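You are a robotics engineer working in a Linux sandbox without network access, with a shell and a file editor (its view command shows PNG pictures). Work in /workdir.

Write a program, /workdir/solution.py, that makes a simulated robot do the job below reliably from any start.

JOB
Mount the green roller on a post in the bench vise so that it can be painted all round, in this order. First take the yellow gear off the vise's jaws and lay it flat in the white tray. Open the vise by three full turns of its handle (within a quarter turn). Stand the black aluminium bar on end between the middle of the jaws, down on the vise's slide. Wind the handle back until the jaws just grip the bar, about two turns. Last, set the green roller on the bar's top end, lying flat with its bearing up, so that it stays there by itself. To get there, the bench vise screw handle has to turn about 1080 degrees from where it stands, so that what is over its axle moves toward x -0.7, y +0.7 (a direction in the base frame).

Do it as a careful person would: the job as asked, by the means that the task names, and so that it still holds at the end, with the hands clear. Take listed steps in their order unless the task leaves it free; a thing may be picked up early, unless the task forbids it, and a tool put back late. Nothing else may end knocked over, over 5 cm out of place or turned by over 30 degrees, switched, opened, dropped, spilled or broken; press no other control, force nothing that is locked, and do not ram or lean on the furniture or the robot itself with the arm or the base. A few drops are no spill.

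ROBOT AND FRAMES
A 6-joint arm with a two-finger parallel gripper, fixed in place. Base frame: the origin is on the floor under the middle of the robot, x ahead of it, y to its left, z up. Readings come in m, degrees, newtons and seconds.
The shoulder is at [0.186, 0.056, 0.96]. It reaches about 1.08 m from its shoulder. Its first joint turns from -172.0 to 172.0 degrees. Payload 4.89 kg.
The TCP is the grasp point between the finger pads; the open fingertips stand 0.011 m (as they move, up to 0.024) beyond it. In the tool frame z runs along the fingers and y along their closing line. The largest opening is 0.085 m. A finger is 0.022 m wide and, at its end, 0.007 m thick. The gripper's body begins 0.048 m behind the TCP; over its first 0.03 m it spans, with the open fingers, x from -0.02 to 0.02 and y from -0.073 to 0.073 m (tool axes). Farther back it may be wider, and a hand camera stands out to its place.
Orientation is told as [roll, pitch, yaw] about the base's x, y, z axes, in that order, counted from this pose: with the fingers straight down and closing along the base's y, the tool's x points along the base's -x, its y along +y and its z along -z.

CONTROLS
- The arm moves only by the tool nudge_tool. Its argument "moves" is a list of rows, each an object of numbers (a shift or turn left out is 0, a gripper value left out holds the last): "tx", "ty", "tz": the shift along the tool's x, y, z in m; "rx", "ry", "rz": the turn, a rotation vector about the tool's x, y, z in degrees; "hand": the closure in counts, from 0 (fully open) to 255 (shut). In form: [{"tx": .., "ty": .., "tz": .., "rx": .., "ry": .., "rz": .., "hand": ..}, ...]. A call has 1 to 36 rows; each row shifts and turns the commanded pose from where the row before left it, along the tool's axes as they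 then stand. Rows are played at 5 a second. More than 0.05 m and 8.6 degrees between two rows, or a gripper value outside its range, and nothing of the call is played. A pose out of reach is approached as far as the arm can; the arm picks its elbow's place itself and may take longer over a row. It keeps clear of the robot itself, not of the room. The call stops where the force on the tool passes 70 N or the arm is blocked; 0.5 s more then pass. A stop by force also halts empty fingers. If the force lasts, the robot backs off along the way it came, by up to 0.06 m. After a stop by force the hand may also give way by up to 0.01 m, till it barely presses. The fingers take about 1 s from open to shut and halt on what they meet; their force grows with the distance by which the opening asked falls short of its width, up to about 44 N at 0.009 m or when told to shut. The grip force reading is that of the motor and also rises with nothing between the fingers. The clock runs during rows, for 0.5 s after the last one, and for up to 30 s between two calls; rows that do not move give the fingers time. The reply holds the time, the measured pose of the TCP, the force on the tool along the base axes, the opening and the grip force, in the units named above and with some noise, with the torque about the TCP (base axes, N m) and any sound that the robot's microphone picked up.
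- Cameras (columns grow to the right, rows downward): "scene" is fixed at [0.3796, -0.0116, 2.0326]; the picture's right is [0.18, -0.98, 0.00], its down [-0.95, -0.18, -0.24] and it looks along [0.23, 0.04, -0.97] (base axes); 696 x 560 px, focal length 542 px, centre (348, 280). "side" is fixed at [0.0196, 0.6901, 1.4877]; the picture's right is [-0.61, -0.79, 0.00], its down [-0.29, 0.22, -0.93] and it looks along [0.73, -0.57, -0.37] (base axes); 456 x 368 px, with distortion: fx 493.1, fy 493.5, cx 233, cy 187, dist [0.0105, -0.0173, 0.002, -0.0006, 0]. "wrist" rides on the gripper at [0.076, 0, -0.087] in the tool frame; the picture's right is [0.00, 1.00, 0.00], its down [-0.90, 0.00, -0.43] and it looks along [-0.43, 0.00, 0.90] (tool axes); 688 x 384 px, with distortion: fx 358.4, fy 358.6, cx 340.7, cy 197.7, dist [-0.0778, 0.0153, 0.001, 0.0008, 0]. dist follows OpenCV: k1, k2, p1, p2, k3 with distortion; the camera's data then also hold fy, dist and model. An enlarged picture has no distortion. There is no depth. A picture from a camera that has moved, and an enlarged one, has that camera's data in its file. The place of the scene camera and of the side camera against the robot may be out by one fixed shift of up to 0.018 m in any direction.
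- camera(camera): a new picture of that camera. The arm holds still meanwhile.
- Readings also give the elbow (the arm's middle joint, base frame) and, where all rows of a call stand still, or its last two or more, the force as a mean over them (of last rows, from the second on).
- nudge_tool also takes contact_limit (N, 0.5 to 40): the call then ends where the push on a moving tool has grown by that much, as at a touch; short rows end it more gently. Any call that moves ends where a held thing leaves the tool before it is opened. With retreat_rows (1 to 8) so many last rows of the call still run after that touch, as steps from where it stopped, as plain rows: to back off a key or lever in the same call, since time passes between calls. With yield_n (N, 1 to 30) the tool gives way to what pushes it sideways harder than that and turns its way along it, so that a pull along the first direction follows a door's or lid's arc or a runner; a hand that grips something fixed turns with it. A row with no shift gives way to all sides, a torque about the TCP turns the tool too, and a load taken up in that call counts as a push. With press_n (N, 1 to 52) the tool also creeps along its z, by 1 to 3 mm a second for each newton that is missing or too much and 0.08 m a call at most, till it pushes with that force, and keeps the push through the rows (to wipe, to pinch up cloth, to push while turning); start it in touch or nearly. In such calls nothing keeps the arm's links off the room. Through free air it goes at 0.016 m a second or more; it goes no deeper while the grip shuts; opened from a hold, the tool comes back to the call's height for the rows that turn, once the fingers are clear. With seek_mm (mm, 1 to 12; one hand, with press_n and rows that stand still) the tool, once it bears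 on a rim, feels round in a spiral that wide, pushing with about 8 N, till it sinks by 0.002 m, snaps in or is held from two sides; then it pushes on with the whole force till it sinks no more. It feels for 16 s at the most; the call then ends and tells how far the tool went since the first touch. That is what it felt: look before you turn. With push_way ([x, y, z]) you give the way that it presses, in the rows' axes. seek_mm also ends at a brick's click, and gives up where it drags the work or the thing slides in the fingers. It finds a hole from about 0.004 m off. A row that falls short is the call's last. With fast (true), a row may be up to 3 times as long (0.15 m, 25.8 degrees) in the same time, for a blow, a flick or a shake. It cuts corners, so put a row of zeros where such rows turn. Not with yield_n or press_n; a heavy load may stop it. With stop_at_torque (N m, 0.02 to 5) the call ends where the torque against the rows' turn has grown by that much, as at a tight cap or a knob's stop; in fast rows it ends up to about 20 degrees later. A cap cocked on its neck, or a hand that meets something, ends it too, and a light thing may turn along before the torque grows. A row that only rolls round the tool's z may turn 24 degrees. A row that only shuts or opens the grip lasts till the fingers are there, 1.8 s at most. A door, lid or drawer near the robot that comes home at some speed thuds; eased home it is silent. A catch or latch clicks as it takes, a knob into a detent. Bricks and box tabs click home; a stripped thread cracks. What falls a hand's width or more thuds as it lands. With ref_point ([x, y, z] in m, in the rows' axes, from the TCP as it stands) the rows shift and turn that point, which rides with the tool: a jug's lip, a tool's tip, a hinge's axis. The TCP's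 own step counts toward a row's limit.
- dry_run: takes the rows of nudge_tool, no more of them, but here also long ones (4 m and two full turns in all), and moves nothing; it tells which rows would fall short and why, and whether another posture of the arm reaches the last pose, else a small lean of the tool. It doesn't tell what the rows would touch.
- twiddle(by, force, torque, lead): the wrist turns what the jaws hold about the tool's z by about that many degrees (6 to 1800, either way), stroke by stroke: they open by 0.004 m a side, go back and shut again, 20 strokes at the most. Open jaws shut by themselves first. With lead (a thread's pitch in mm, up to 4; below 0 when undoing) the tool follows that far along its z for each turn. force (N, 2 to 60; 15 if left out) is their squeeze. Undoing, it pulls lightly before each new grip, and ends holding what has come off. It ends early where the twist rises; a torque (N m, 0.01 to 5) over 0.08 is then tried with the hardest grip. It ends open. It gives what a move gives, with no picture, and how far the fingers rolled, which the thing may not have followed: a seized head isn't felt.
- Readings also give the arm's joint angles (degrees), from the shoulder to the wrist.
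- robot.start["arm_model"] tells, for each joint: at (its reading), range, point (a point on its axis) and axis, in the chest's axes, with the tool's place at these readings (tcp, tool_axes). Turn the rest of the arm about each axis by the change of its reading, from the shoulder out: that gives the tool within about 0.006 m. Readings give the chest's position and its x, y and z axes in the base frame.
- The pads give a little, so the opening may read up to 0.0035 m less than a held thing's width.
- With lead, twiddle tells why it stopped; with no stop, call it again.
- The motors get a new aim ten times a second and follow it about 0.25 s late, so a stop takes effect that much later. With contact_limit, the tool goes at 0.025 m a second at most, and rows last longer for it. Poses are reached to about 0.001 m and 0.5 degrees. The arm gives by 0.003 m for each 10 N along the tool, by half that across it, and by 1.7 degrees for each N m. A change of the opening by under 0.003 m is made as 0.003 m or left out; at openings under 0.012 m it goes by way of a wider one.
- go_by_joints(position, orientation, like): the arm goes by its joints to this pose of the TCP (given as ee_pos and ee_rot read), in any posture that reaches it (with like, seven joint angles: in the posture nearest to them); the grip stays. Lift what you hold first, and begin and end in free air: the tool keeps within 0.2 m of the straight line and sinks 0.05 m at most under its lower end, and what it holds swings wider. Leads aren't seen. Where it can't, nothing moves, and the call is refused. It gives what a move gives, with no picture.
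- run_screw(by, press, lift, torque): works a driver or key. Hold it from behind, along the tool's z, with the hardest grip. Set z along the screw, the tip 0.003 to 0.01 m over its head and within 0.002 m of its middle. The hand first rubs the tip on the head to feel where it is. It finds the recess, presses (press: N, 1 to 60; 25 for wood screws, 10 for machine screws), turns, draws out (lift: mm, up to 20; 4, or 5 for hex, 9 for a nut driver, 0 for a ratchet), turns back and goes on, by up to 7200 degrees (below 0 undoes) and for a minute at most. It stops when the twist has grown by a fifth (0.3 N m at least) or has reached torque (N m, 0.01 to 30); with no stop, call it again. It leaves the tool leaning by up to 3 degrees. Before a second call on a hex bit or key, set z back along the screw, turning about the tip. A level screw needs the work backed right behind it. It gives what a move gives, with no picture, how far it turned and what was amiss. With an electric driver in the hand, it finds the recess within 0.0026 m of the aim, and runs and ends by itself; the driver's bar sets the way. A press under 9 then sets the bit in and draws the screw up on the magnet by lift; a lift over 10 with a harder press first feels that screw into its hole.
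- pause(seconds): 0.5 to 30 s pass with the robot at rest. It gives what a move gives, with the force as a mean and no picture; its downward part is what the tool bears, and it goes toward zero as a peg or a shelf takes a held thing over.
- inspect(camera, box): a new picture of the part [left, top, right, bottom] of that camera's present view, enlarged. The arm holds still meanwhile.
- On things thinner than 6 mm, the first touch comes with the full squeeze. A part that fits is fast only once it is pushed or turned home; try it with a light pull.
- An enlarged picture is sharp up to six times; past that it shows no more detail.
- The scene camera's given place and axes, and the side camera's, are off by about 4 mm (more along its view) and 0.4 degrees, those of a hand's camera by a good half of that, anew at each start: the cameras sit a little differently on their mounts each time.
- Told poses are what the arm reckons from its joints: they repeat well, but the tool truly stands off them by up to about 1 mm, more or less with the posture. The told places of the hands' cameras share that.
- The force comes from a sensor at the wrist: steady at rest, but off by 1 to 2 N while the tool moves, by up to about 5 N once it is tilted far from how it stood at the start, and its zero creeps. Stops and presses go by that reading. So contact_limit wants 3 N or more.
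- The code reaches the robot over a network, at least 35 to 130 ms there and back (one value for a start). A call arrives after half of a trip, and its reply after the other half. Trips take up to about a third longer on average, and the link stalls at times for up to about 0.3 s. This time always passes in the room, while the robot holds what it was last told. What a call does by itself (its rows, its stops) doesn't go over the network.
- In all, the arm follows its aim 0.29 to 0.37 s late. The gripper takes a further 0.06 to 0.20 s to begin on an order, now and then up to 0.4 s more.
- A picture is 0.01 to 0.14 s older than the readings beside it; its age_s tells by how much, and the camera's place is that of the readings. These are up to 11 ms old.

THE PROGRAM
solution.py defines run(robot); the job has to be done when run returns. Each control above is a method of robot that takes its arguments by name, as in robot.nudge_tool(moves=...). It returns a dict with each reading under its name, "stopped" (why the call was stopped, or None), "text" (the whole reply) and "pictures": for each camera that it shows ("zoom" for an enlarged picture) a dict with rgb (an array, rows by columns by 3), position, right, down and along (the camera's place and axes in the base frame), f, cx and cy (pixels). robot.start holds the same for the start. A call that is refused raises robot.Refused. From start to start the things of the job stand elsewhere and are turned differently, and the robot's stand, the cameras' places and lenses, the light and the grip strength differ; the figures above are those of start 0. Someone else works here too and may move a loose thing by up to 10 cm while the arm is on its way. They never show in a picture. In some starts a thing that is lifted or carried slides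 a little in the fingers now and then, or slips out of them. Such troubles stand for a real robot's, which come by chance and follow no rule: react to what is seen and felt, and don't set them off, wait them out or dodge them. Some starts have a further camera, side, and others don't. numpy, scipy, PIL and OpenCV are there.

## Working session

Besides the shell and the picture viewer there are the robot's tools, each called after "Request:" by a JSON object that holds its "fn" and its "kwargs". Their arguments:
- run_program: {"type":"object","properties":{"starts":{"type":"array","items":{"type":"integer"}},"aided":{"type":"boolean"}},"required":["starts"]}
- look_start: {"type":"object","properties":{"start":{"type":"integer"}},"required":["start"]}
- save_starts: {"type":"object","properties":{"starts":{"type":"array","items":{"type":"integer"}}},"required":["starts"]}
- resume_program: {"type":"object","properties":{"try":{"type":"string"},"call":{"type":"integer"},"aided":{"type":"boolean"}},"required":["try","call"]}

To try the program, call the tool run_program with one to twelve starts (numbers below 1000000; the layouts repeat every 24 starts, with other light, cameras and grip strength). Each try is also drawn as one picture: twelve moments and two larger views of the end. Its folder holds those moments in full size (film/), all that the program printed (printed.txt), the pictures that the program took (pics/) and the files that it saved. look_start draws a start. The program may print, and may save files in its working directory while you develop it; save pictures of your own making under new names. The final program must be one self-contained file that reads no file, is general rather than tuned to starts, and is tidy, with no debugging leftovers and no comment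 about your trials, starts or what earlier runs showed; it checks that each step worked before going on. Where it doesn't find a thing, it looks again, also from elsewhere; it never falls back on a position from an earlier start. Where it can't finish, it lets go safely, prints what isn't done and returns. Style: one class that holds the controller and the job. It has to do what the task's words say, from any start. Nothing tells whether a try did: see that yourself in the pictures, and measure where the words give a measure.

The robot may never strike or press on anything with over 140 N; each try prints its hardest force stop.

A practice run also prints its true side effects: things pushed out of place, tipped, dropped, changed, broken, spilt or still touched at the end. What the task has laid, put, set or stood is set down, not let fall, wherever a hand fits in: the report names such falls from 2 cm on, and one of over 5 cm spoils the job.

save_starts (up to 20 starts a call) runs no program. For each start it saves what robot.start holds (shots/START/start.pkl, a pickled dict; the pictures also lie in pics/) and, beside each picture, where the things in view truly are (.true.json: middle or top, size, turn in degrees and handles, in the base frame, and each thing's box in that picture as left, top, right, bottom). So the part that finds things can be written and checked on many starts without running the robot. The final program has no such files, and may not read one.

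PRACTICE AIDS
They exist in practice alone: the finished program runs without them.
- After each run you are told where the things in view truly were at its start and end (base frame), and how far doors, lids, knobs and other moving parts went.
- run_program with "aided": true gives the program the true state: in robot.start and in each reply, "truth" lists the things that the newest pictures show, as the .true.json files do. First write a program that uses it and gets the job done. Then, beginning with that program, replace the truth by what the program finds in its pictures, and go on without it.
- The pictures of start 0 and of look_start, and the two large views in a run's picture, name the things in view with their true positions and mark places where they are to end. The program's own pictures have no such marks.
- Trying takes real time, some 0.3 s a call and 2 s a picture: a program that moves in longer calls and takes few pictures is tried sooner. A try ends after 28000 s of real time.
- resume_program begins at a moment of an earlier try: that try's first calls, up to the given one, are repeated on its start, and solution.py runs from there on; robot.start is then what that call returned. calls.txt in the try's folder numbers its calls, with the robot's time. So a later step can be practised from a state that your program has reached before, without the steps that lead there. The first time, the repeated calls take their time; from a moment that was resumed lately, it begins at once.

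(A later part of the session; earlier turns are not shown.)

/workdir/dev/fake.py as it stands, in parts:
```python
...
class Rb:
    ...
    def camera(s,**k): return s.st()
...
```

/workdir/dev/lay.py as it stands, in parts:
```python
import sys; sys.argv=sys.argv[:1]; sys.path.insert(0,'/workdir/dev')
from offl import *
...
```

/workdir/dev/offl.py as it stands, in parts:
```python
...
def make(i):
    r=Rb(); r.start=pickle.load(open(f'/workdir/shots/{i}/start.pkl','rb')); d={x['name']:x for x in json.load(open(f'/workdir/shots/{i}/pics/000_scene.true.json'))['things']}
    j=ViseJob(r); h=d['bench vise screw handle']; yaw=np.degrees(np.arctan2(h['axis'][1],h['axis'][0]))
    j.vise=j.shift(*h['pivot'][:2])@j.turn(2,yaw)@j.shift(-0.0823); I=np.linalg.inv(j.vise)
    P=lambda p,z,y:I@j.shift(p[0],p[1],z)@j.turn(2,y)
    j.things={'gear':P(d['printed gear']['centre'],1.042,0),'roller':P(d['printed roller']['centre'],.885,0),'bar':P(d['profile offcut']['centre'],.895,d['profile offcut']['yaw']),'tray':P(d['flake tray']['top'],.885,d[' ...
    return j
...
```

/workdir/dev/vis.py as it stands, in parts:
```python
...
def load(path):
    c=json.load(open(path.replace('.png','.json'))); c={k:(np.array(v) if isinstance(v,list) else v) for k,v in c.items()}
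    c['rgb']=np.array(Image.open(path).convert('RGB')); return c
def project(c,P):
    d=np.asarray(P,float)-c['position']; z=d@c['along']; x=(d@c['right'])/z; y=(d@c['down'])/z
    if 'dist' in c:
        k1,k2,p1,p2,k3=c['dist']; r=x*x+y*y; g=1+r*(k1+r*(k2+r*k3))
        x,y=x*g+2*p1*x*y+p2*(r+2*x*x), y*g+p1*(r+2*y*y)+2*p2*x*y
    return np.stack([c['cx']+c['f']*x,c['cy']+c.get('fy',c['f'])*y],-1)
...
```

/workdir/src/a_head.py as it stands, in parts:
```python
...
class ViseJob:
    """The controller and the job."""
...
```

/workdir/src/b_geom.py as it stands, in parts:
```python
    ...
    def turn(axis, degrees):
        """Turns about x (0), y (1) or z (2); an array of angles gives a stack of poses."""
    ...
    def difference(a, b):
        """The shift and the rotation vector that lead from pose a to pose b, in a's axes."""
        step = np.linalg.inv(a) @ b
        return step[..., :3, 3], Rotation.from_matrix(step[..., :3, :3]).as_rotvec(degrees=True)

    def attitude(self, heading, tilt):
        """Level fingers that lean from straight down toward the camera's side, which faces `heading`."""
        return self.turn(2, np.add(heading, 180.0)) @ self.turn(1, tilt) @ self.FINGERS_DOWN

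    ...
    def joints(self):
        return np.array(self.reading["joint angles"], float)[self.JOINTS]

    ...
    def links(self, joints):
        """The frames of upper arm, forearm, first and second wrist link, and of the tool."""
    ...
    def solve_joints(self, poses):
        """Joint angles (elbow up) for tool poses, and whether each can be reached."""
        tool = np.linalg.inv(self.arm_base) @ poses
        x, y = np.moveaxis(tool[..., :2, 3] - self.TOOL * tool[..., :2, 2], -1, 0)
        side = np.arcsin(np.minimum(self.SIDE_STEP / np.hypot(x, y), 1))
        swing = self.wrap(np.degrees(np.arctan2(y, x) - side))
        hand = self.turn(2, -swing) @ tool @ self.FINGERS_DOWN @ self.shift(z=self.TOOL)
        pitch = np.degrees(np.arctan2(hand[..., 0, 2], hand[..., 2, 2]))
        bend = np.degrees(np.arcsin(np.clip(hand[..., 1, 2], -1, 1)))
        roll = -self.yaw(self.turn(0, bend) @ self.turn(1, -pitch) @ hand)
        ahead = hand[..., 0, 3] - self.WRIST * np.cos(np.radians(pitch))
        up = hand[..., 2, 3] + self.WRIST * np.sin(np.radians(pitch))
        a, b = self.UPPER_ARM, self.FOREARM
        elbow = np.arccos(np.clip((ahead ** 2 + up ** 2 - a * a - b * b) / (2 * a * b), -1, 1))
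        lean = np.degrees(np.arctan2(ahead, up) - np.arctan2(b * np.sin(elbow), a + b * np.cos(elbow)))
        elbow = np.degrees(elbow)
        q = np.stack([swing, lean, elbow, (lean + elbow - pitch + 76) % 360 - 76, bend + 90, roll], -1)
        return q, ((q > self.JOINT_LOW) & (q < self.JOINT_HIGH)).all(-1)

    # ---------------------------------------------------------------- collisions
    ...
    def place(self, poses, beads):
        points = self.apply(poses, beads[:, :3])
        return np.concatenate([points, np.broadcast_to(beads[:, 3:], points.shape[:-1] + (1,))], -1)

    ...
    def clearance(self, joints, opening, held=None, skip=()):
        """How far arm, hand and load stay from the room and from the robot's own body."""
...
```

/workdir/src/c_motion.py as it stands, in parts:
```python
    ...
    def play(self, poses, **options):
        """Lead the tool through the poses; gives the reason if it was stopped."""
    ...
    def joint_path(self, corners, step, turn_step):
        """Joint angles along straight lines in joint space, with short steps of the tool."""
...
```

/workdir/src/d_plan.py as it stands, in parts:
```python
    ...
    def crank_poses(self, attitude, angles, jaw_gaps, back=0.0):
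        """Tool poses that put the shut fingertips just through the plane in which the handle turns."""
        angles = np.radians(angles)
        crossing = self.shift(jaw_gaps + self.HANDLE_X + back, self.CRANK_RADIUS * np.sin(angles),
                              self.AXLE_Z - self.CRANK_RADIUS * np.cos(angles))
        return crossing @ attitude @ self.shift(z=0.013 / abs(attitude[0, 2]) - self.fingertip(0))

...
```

```bash
cd /workdir && head -20 runs/009_start1/printed.txt | cut -c1-330; python3 - <<'E'
import sys; sys.path.insert(0,'/workdir/dev')
from vis import *
import glob
ims=[]
for f in sorted(glob.glob('shots/*/pics/000_s*.png')):
    c=load(f); P=np.array([[-0.09,-0.19,z] for z in (0.85,1.2,1.5,1.7)]); uv=project(c,P); z=(P-c['position'])@c['along']; h,w=c['rgb'].shape[:2]
    n=((z>0)&(uv[:,0]>10)&(uv[:,0]<w-10)&(uv[:,1]>10)&(uv[:,1]<h-10)).sum()
    if n>=1:
        im=c['rgb'].copy()
        for p in uv: cv2.circle(im,tuple(int(v) for v in p),3,(255,0,0),-1)
        im=cv2.resize(im,(456,368)); cv2.putText(im,f[6:],(5,15),0,.5,(255,0,255)); ims.append((n,im))
ims=[i for n,i in sorted(ims,key=lambda t:-t[0])][:12]; print(len(ims))
while len(ims)<12: ims.append(ims[0]*0)
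Image.fromarray(np.vstack([np.hstack(ims[i:i+4]) for i in (0,4,8)])).save('v/a.png')
E
```

```text
time: 0.0
ee_pos: [0.3044, -0.2415, 1.3248]
ee_rot: [0.0, -0.1, 0.1]
contact_force: [0.0, 0.0, 0.0]
moment: [0.0, 0.0, 0.0]
finger_gap: 0.0851
finger_force: 0.1
joint angles: [-67.7, -16.6, 0.0, 76.0, 59.4, 89.9, -67.8]
elbow: [0.02, 0.1151, 1.3671]
chest position: [0.0001, -0.0, 0.96]
chest axes: [[1.0, -0.0004, 0.0], [0.0004, 1.0, 0.0], [0.0, 0.0, 1.0]]
(20, 110, 90, 30) would fall short: row 18, 19, 20, 21, 22, 23, 24, 25, 26, 27, 28, 29, 30, 31, 32, 33, 34, 35 (row 18: the arm would meet the robot's body; short by 0.004 m and 0.0 degrees; no clear posture reaches the last pose from here; it does with the tool turned by [5.0, 10.0, -10.0] degrees about the base axes) ['stopped
(0, 130, 100, 30) would fall short: row 19, 20, 21, 22, 23, 24, 25, 26, 27, 28, 29, 30, 31, 32, 33, 34, 35 (row 19: the arm would meet the robot's body; short by 0.025 m and 3.0 degrees; another posture of the arm reaches the last pose) ['stopped', 'text', 'would fall short', 'truth', 'pictures']
(-15, 130, 100, 60) would fall short: row 18, 19, 20, 21, 22, 23, 24, 25, 26, 27, 28, 29, 30, 31, 32, 33, 34, 35 (row 18: the arm would meet the robot's body; short by 0.019 m and 3.0 degrees; no clear posture reaches the last pose from here; it does with the tool turned by [11.0, -6.0, 8.0] degrees about the base axes) ['stoppe
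(40, 80, 70, 30) would fall short: row 21, 22, 23, 24, 25, 26, 27, 28, 29, 30, 31, 32, 33, 34, 35 (row 21: the arm would meet the robot's body; short by 0.027 m and 2.0 degrees; no clear posture reaches the last pose from here) ['stopped', 'text', 'would fall short', 'truth', 'pictures']
(60, 50, 70, 60) would fall short: row 32, 33, 34, 35 (row 32: the arm would meet the robot's body; short by 0.017 m and 1.0 degrees; no clear posture reaches the last pose from here) ['stopped', 'text', 'would fall short', 'truth', 'pictures']
(-10, 70, 70, 90) would fall short: row 10, 11, 12, 13, 14, 15, 16, 17, 18, 19, 20, 21, 22, 23, 24, 25, 26, 27, 28, 29, 30, 31, 32, 33, 34, 35 (row 10: the arm would meet the robot's body; short by 0.017 m and 2.0 degrees; another posture of the arm reaches the last pose) ['stopped', 'text', 'would fall short', 'truth', 'picture
(10, 60, 70, 90) would fall short: row 20, 21, 22, 23, 24, 25, 26, 27, 28, 29, 30, 31, 32, 33, 34, 35 (row 20: the arm would meet the robot's body; short by 0.024 m and 3.0 degrees; another posture of the arm reaches the last pose) ['stopped', 'text', 'would fall short', 'truth', 'pictures']
(20, 110, 90, 30) would fall short: row 27, 28, 29, 30, 31, 32, 33, 34, 35 (row 27: the arm would meet the robot's body; short by 0.022 m and 2.0 degrees; no clear posture reaches the last pose from here)
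(-10, 70, 70, 90) would fall short: row 18, 19, 20, 21, 22, 23, 24, 25, 26, 27, 28, 29, 30, 31, 32, 33, 34, 35 (row 18: the arm would meet the robot's body; short by 0.024 m and 3.0 degrees; another posture of the arm reaches the last pose)
12
```

View /workdir/v/a.png

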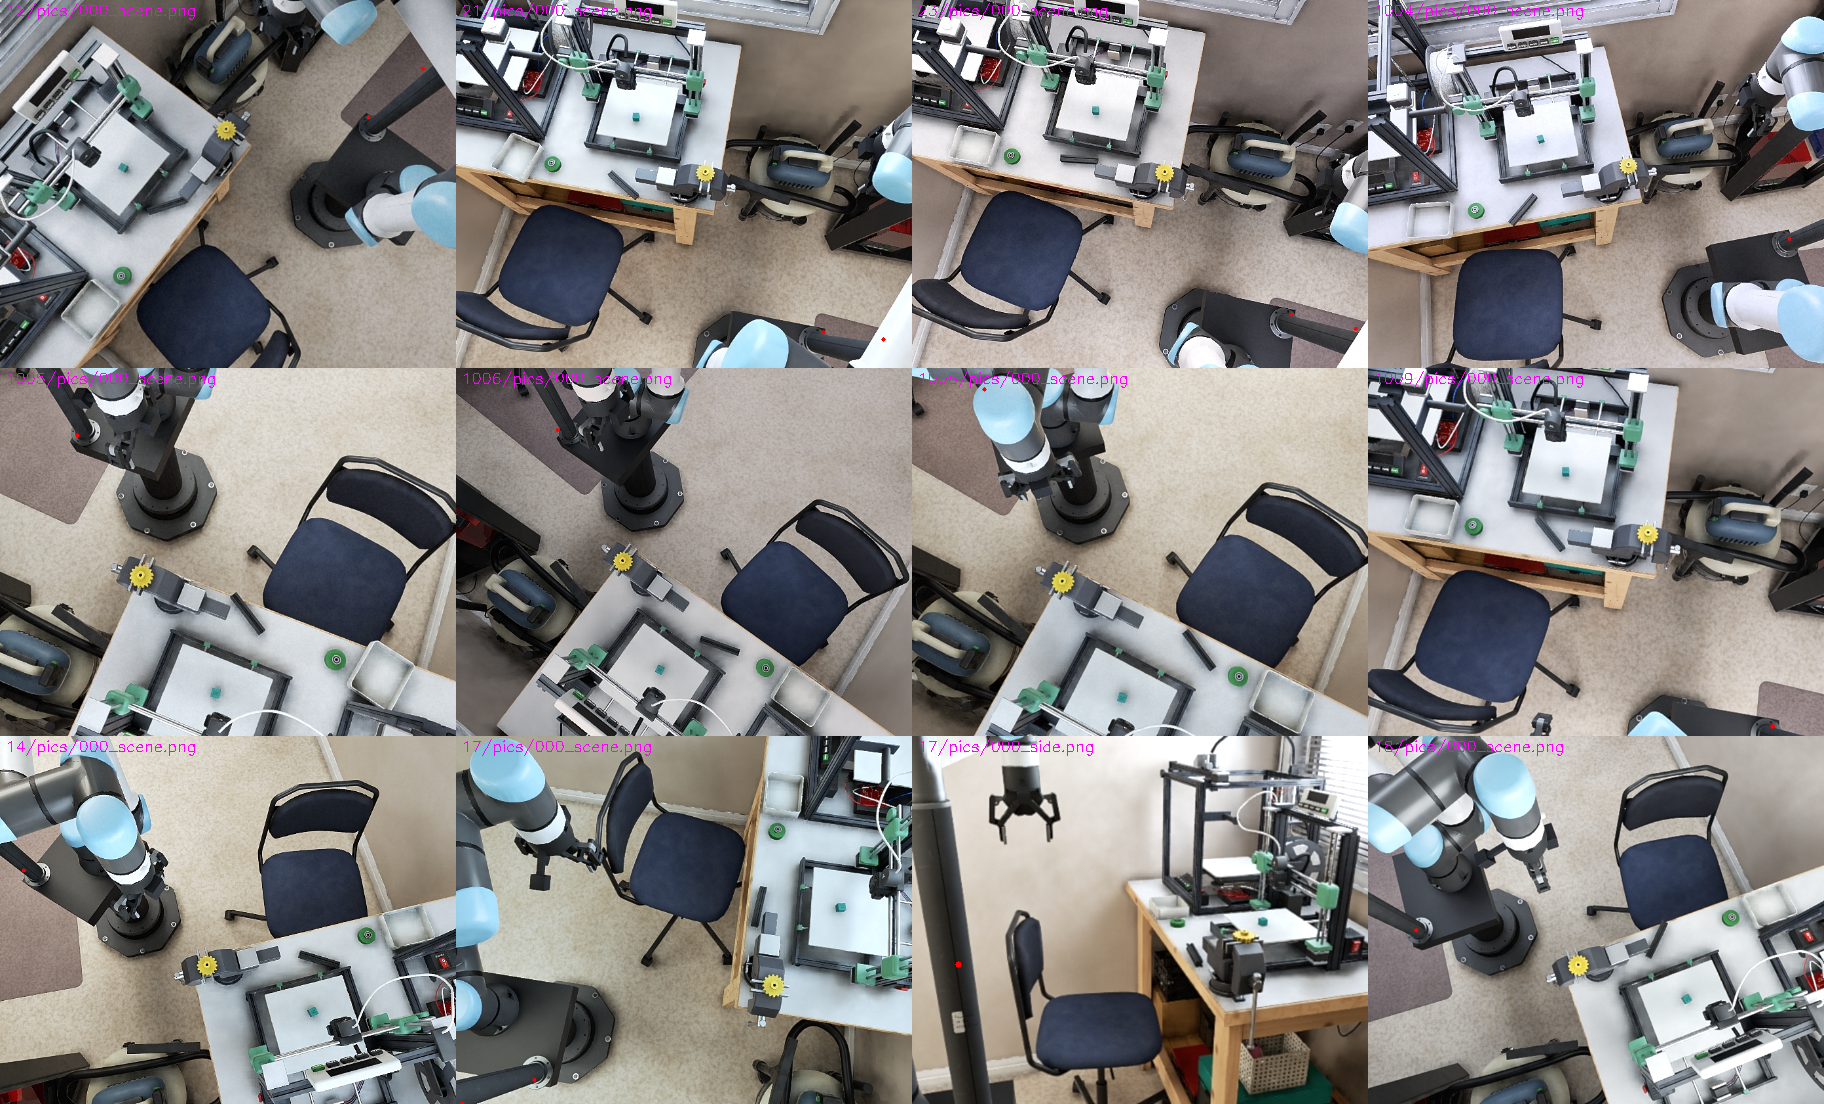

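```bash
cd /workdir && cat > dev/probe1.py <<'E'
def run(robot):
    import json
    j = ViseJob(robot); np.set_printoptions(precision=3, suppress=True, linewidth=200)
    q0 = j.joints; data = []
    def dry(qs):
        poses = np.concatenate([[j.tool], j.links(np.array(qs))[-1]])
        steps = np.hstack(j.difference(poses[:-1], poses[1:]))
        return robot.dry_run(moves=[dict(zip(("tx", "ty", "tz", "rx", "ry", "rz"), map(float, s))) for s in steps])
    def sweep(q, lo, hi):
        a = np.array([-50, *q]); b = a.copy(); b[0] = lo; c = a.copy(); c[0] = hi
        qs = list(np.linspace(q0, a, 5)[1:]) + list(np.linspace(a, b, 3)[1:]) + list(np.linspace(b, c, 31)[1:])
        r = dry(qs); w = r['would fall short']
        return qs, w, r['text']
    for q2 in (-20, -10, 0, 10, 20, 30, 40, 50, 60):
        for tot in (55, 70, 85, 100, 120, 140):
            q3 = tot - q2
            if not 15 < q3 < 150: continue
            qs, w, t = sweep((q2, q3, tot, 90, 0), -70, -130)
            import re
            m = re.search(r'\(row (\d+): ([^;]*); short by ([\d.]+) m', t)
            if m:
                k = int(m.group(1)) - 1; print(q2, q3, 'q1', qs[k][0], m.group(2), m.group(3)); data.append([list(qs[k]), float(m.group(3)), m.group(2)])
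            else: print(q2, q3, 'free'); data.append([list(qs[-1]), -1, 'free'])
    print(w)
    json.dump(data, open('mast.json', 'w'))
    for q in ((-30, 20, 70, 90, 90, 0), (-20, 20, 60, 150, 150, 0), (-20, 20, 60, 100, 160, -90), (0, 20, 70, 60, 160, -90)):
        j.play(j.links(j.joint_path([j.joints, np.array(q, float)], 0.04, 7.5))[-1]); print(j.joints, j.tool)
    for pos in ((0.45, -0.15, 1.4), (0.3, -0.45, 1.35)):
        aim = np.array([-0.05, -0.19, 1.5]) - pos; aim /= np.linalg.norm(aim)
        best = None
        for roll in range(0, 360, 30):
            r = np.cross(aim, [0, 0, 1.]); r /= np.linalg.norm(r); C = np.c_[r, np.cross(aim, r), aim] @ j.turn(2, roll)[:3, :3]
            T = np.eye(4); T[:3, :3] = C @ np.array([[0, 1, 0], [-0.902, 0, -0.431], [-0.431, 0, 0.902]]); T[:3,:3] = Rotation.from_matrix(T[:3,:3]).as_matrix(); T[:3, 3] = pos - T[:3, :3] @ j.CAMERA_AT
            q, ok = j.solve_joints(T)
            print(pos, roll, q, ok)
    robot.camera(camera='wrist')
E
cat src/a_head.py src/b_geom.py src/c_motion.py dev/probe1.py > solution.py
```

```text
(no output)
```

Request:
{"fn": "run_program", "kwargs": {"starts": [17], "aided": true}}

```text
start 17: the program crashed; ended at 3 s after 43 calls; force stops 0; side effects: none; picture: runs/010_start17/film.png
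truly, at the start (base frame, m): printed gear middle [0.22, -0.75, 1.051], turned -180.0 degrees; flake tray top [0.83, -0.755, 0.889], turned -90.0 degrees; bench vise screw handle middle [0.137, -0.745, 0.927], turned to 360.0 degrees (shut -1080.0, open 5400.0); profile offcut middle [0.461, -0.72, 0.895], turned -6.0 degrees; printed roller middle [0.71, -0.75, 0.893], turned -180.0 degrees
truly, at the end (base frame, m): printed gear middle [0.22, -0.75, 1.051], turned -180.0 degrees; flake tray top [0.83, -0.755, 0.889], turned -90.0 degrees; bench vise screw handle middle [0.137, -0.745, 0.927], turned to 360.0 degrees (shut -1080.0, open 5400.0); profile offcut middle [0.461, -0.72, 0.895], turned -6.0 degrees; printed roller middle [0.71, -0.75, 0.893], turned -180.0 degrees
truly, parts that move: bench vise screw handle turns from -1080 (shut) to 5400 (open) degrees: 360 at the start, 360 to 360 on the way, 360 at the end
 meet the robot's body 0.01
-10 130 q1 -108.0 the arm would meet the robot's body 0.013
0 55 q1 -94.0 the arm would meet the robot's body 0.011
0 70 q1 -102.0 the arm would meet the robot's body 0.006
0 85 q1 -116.0 the arm would meet the robot's body 0.012
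0 100 q1 -116.0 the arm would meet the robot's body 0.011
0 120 q1 -116.0 the arm would meet the robot's body 0.009
0 140 q1 -108.0 the arm would meet the robot's body 0.014
10 45 q1 -100.0 the arm would meet the robot's body 0.003
10 60 q1 -114.0 the arm would meet the robot's body 0.013
10 75 q1 -116.0 the arm would meet the robot's body 0.018
10 90 q1 -116.0 the arm would meet the robot's body 0.016
10 110 q1 -116.0 the arm would meet the robot's body 0.014
10 130 q1 -116.0 the arm would meet the robot's body 0.01
20 35 q1 -110.0 the arm would meet the robot's body 0.015
20 50 q1 -110.0 the arm would meet the robot's body 0.016
20 65 q1 -110.0 the arm would meet the robot's body 0.017
20 80 q1 -110.0 the arm would meet the robot's body 0.017
20 100 q1 -110.0 the arm would meet the robot's body 0.016
20 120 q1 -110.0 the arm would meet the robot's body 0.009
30 25 q1 -112.0 the arm would meet the robot's body 0.007
30 40 q1 -112.0 the arm would meet the robot's body 0.005
30 55 q1 -112.0 the arm would meet the robot's body 0.006
30 70 q1 -112.0 the arm would meet the robot's body 0.005
30 90 q1 -112.0 the arm would meet the robot's body 0.004
30 110 q1 -112.0 the arm would meet the robot's body 0.009
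40 30 q1 -116.0 the arm would meet the robot's body 0.007
40 45 q1 -116.0 the arm would meet the robot's body 0.006
40 60 q1 -116.0 the arm would meet the robot's body 0.006
40 80 q1 -116.0 the arm would meet the robot's body 0.004
40 100 q1 -118.0 the arm would meet the robot's body 0.018
50 20 q1 -130.0 the arm would meet the robot's body 0.005
50 35 q1 -130.0 the arm would meet the robot's body 0.005
50 50 q1 -130.0 the arm would meet the robot's body 0.007
Traceback (most recent call last):
  File "solution.py", line 413, in run
    qs, w, t = sweep((q2, q3, tot, 90, 0), -70, -130)
               ~~~~~^^^^^^^^^^^^^^^^^^^^^^^^^^^^^^^^^
  File "solution.py", line 407, in sweep
    r = dry(qs); w = r['would fall short']
                     ~^^^^^^^^^^^^^^^^^^^^
KeyError: 'would fall short'
```

```bash
cd /workdir && head -58 runs/010_start17/printed.txt | sed "s/the arm would meet the robot's body/B/" | paste - - - - - -; tail -25 runs/010_start17/printed.txt
```

```text
-20 75 q1 -70.0 B 0.009	-20 90 q1 -88.0 B 0.011	-20 105 q1 -108.0 B 0.009	-20 120 q1 -108.0 B 0.008	-20 140 q1 -110.0 B 0.004	-10 65 q1 -80.0 B 0.008
-10 80 q1 -96.0 B 0.01	-10 95 q1 -110.0 B 0.006	-10 110 q1 -110.0 B 0.01	-10 130 q1 -108.0 B 0.013	0 55 q1 -94.0 B 0.011	0 70 q1 -102.0 B 0.006
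0 85 q1 -116.0 B 0.012	0 100 q1 -116.0 B 0.011	0 120 q1 -116.0 B 0.009	0 140 q1 -108.0 B 0.014	10 45 q1 -100.0 B 0.003	10 60 q1 -114.0 B 0.013
10 75 q1 -116.0 B 0.018	10 90 q1 -116.0 B 0.016	10 110 q1 -116.0 B 0.014	10 130 q1 -116.0 B 0.01	20 35 q1 -110.0 B 0.015	20 50 q1 -110.0 B 0.016
20 65 q1 -110.0 B 0.017	20 80 q1 -110.0 B 0.017	20 100 q1 -110.0 B 0.016	20 120 q1 -110.0 B 0.009	30 25 q1 -112.0 B 0.007	30 40 q1 -112.0 B 0.005
30 55 q1 -112.0 B 0.006	30 70 q1 -112.0 B 0.005	30 90 q1 -112.0 B 0.004	30 110 q1 -112.0 B 0.009	40 30 q1 -116.0 B 0.007	40 45 q1 -116.0 B 0.006
40 60 q1 -116.0 B 0.006	40 80 q1 -116.0 B 0.004	40 100 q1 -118.0 B 0.018	50 20 q1 -130.0 B 0.005	50 35 q1 -130.0 B 0.005	50 50 q1 -130.0 B 0.007
30 40 q1 -112.0 the arm would meet the robot's body 0.005
30 55 q1 -112.0 the arm would meet the robot's body 0.006
30 70 q1 -112.0 the arm would meet the robot's body 0.005
30 90 q1 -112.0 the arm would meet the robot's body 0.004
30 110 q1 -112.0 the arm would meet the robot's body 0.009
40 30 q1 -116.0 the arm would meet the robot's body 0.007
40 45 q1 -116.0 the arm would meet the robot's body 0.006
40 60 q1 -116.0 the arm would meet the robot's body 0.006
40 80 q1 -116.0 the arm would meet the robot's body 0.004
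40 100 q1 -118.0 the arm would meet the robot's body 0.018
50 20 q1 -130.0 the arm would meet the robot's body 0.005
50 35 q1 -130.0 the arm would meet the robot's body 0.005
50 50 q1 -130.0 the arm would meet the robot's body 0.007
Traceback (most recent call last):
  File "solution.py", line 413, in run
    qs, w, t = sweep((q2, q3, tot, 90, 0), -70, -130)
               ~~~~~^^^^^^^^^^^^^^^^^^^^^^^^^^^^^^^^^
  File "solution.py", line 407, in sweep
    r = dry(qs); w = r['would fall short']
                     ~^^^^^^^^^^^^^^^^^^^^
KeyError: 'would fall short'
```

```bash
cd /workdir && cat > /tmp/d.py <<'E'
import sys,re; sys.argv=sys.argv[:1]; sys.path.insert(0,'/workdir/dev')
from offl import *
j=make(17); j.vise=np.eye(4)
Q=[]
for l in open('runs/010_start17/printed.txt'):
    m=re.match(r'(-?\d+) (\d+) q1 (\S+) .* (\S+)$',l)
    if m:
        q2,q3,q1,s=map(float,m.groups()); q=np.array([q1,q2,q3,q2+q3,90,0]); r=np.hypot(*(j.links(q)[-1][:2,3]-j.shoulder[:2])); q[0]+=np.degrees(s/r); Q.append(q)
Q+= [np.array([128-2,20,110,90,30,0.]),np.array([92-2.5,-10,70,70,90,0.])]
Q=np.array(Q); fr=j.links(Q)
def arm(p):
    side=.134
    shapes = [[((0, side, 0), (0, side, j.UPPER_ARM), p[0])],
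                  [((0, side, 0), (0, 0.007, 0), p[1]), ((0, 0.007, 0), (0, 0.007, j.FOREARM), p[2])],
                  [((0, -side + 0.007, 0), (0, 0, 0), p[3]), ((-0.0, 0, 0), (j.WRIST, 0, 0), p[3])]]
    out=[]
    for f,rods in zip(fr,shapes):
        out.append(j.place(f,np.vstack([np.c_[np.linspace(a,b,30),np.full(30,r)] for a,b,r in rods])))
    return np.concatenate(out,-2)
def res(x):
    B=arm(x[7:]); d1=(np.hypot(B[...,0]-x[0],B[...,1]-x[1])-B[...,3]-x[2]).min(1); d2=(np.linalg.norm(B[...,:3]-x[3:6],axis=-1)-B[...,3]-x[6]).min(1)
    return np.r_[np.minimum(d1,d2),0.05*(x-x0)]
x0=np.array([-.09,-.19,.03,-.03,-.19,1.6,.09,.065,.065,.045,.058])
r=least_squares(res,x0); print(r.x.round(4)); print(np.c_[Q[:,:3],r.fun[:len(Q)]*1000].round(1).tolist())
E
python3 /tmp/d.py
```

```text
[-0.104 -0.164  0.022 -0.151 -0.129  1.647  0.186  0.077  0.065  0.076  0.103]
[[-68.3, -20.0, 75.0, 2.0], [-86.2, -20.0, 90.0, 5.0], [-106.6, -20.0, 105.0, -1.4], [-106.7, -20.0, 120.0, -3.4], [-109.3, -20.0, 140.0, -17.0], [-78.8, -10.0, 65.0, 2.9], [-94.6, -10.0, 80.0, -0.8], [-109.2, -10.0, 95.0, 9.1], [-108.7, -10.0, 110.0, 11.1], [-106.1, -10.0, 130.0, 8.9], [-92.6, 0.0, 55.0, -10.6], [-101.3, 0.0, 70.0, 4.8], [-114.6, 0.0, 85.0, -11.1], [-114.7, 0.0, 100.0, -11.4], [-114.9, 0.0, 120.0, -11.9], [-105.9, 0.0, 140.0, 4.0], [-99.7, 10.0, 45.0, -5.4], [-112.7, 10.0, 60.0, -3.7], [-114.2, 10.0, 75.0, -9.4], [-114.4, 10.0, 90.0, -10.2], [-114.5, 10.0, 110.0, -10.5], [-114.7, 10.0, 130.0, -11.3], [-108.5, 20.0, 35.0, 5.9], [-108.5, 20.0, 50.0, 11.5], [-108.5, 20.0, 65.0, 11.8], [-108.5, 20.0, 80.0, 11.8], [-108.5, 20.0, 100.0, 11.9], [-109.0, 20.0, 120.0, 9.9], [-111.4, 30.0, 25.0, 1.1], [-111.6, 30.0, 40.0, 0.3], [-111.5, 30.0, 55.0, 0.6], [-111.6, 30.0, 70.0, 0.3], [-111.7, 30.0, 90.0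, 0.1], [-111.1, 30.0, 110.0, 2.1], [-115.5, 40.0, 30.0, 1.7], [-115.6, 40.0, 45.0, 1.4], [-115.6, 40.0, 60.0, 1.4], [-115.7, 40.0, 80.0, 0.9], [-116.4, 40.0, 100.0, -1.9], [-129.6, 50.0, 20.0, -0.1], [-129.7, 50.0, 35.0, -0.1], [-129.5, 50.0, 50.0, 0.1], [126.0, 20.0, 110.0, 2.9], [89.5, -10.0, 70.0, -2.9]]
```

```bash
cd /workdir && python3 - <<'E'
s=open('src/b_geom.py').read()
s=s.replace('''        return q, ((q > self.JOINT_LOW) & (q < self.JOINT_HIGH)).all(-1)
''','''        return q, ((q > self.JOINT_LOW) & (q < self.JOINT_HIGH)).all(-1) & (self.off_mast(q) > 0)

    def off_mast(self, joints):
        """How far the first joint may swing before the arm meets the mast on its stand, or the mast's head."""
        swing, lean, elbow = np.moveaxis(joints[..., :3], -1, 0)
        wrist = self.UPPER_ARM * np.cos(np.radians(lean)) + self.FOREARM * np.cos(np.radians(lean + elbow))
        least = np.maximum(np.interp(lean, (25, 30, 40, 45, 50, 60), (-107, -110, -114, -119, -127, -148)),
                           np.interp(wrist, (0.49, 0.53, 0.62), (-150, -85, -65)))
        return np.minimum(swing - least, np.interp(lean, (-20, -10, 20), (75, 87, 124)) - swing)
''')
open('src/b_geom.py','w').write(s)
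E
cat > /tmp/d.py <<'E'
import sys; sys.argv=sys.argv[:1]; sys.path.insert(0,'/workdir/dev')
from offl import *
for i in (1,5,12,16,17,19,20,4,0,13):
  j=make(i); out=[]
  for R in (0.09,0.105,0.115):
   j.CRANK_RADIUS=R
   for h in range(-48,41,8):
    for t in (100,92,84,76,68,60,52,44,36):
     for roll in (0,90,-90,180):
        A=j.attitude(180+h,t)@j.turn(2,roll)
        rings=np.array([j.crank_poses(A,np.arange(0,361,20),g,b) for g,b in ((.016,0),(.028,0))]); q,ok=j.solve_joints(rings)
        if not ok.all() or np.abs(np.diff(q,axis=1)).max()>30: continue
        c=j.clearance(q[0],0.,skip=('handle',)).min()
        out.append((round(float(np.degrees(np.arccos(-A[0,2])))),R,h,t,roll,round(c*1000),int(q[...,4].min()),int(q[...,2].min()),round(float(j.off_mast(q).min()),1)))
  print(i,[o for o in sorted(out) if o[5]>=4][:5])
E
python3 /tmp/d.py
```

```text
1 [(13, 0.09, 8, 100, -90, 17, 26, 45, 0.6), (13, 0.09, 8, 100, 0, 15, 26, 45, 0.6), (13, 0.09, 8, 100, 90, 17, 26, 45, 0.6), (13, 0.09, 8, 100, 180, 15, 26, 45, 0.6), (16, 0.09, 16, 92, -90, 16, 31, 42, 1.4)]
5 [(19, 0.09, 16, 100, -90, 16, 30, 68, 0.6), (19, 0.09, 16, 100, 0, 15, 30, 68, 0.6), (19, 0.09, 16, 100, 90, 16, 30, 68, 0.6), (19, 0.09, 16, 100, 180, 15, 30, 68, 0.6), (24, 0.09, 24, 92, -90, 15, 35, 65, 1.5)]
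12 [(40, 0.09, 40, 92, -90, 13, 55, 47, 0.7), (41, 0.09, 40, 100, -90, 8, 55, 43, 2.6), (41, 0.105, 40, 100, -90, 13, 55, 37, 1.3), (41, 0.115, 40, 100, -90, 13, 55, 33, 0.4)]
16 [(24, 0.09, 24, 92, -90, 15, 38, 49, 1.1), (24, 0.09, 24, 92, 0, 15, 38, 49, 1.1), (24, 0.09, 24, 92, 90, 15, 38, 49, 1.1), (26, 0.09, 24, 100, -90, 15, 39, 44, 3.3), (26, 0.09, 24, 100, 0, 13, 39, 44, 3.3)]
17 []
19 [(16, 0.09, -8, 76, -90, 17, 16, 35, 0.6), (16, 0.09, -8, 76, 0, 17, 16, 35, 0.6), (16, 0.09, -8, 76, 90, 17, 16, 35, 0.6), (16, 0.09, -8, 76, 180, 17, 16, 35, 0.6), (23, 0.09, -8, 68, -90, 16, 23, 38, 0.4)]
20 [(16, 0.09, 8, 76, -90, 17, 22, 101, 0.2), (16, 0.09, 8, 76, 0, 17, 22, 101, 0.2), (16, 0.09, 8, 76, 90, 17, 22, 101, 0.2), (16, 0.09, 8, 76, 180, 17, 22, 101, 0.2), (16, 0.09, 16, 92, -90, 16, 25, 83, 1.6)]
4 [(35, 0.09, -32, 76, -90, 10, 17, 35, 17.7), (35, 0.09, -32, 76, 90, 12, 17, 35, 17.7), (35, 0.105, -32, 76, -90, 8, 16, 29, 15.8), (35, 0.105, -32, 76, 0, 5, 16, 29, 15.8), (35, 0.105, -32, 76, 90, 14, 16, 29, 15.8)]
0 [(2, 0.09, 0, 92, -90, 18, 15, 95, 37.3), (2, 0.09, 0, 92, 0, 16, 15, 95, 37.3), (2, 0.09, 0, 92, 90, 18, 15, 95, 37.3), (2, 0.105, 0, 92, -90, 19, 14, 92, 36.2), (2, 0.105, 0, 92, 0, 19, 14, 92, 36.2)]
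13 [(2, 0.09, 0, 92, -90, 18, 15, 95, 37.2), (2, 0.09, 0, 92, 0, 16, 15, 95, 37.2), (2, 0.09, 0, 92, 90, 18, 15, 95, 37.2), (2, 0.105, 0, 92, -90, 19, 14, 92, 36.1), (2, 0.105, 0, 92, 0, 19, 14, 92, 36.1)]
```

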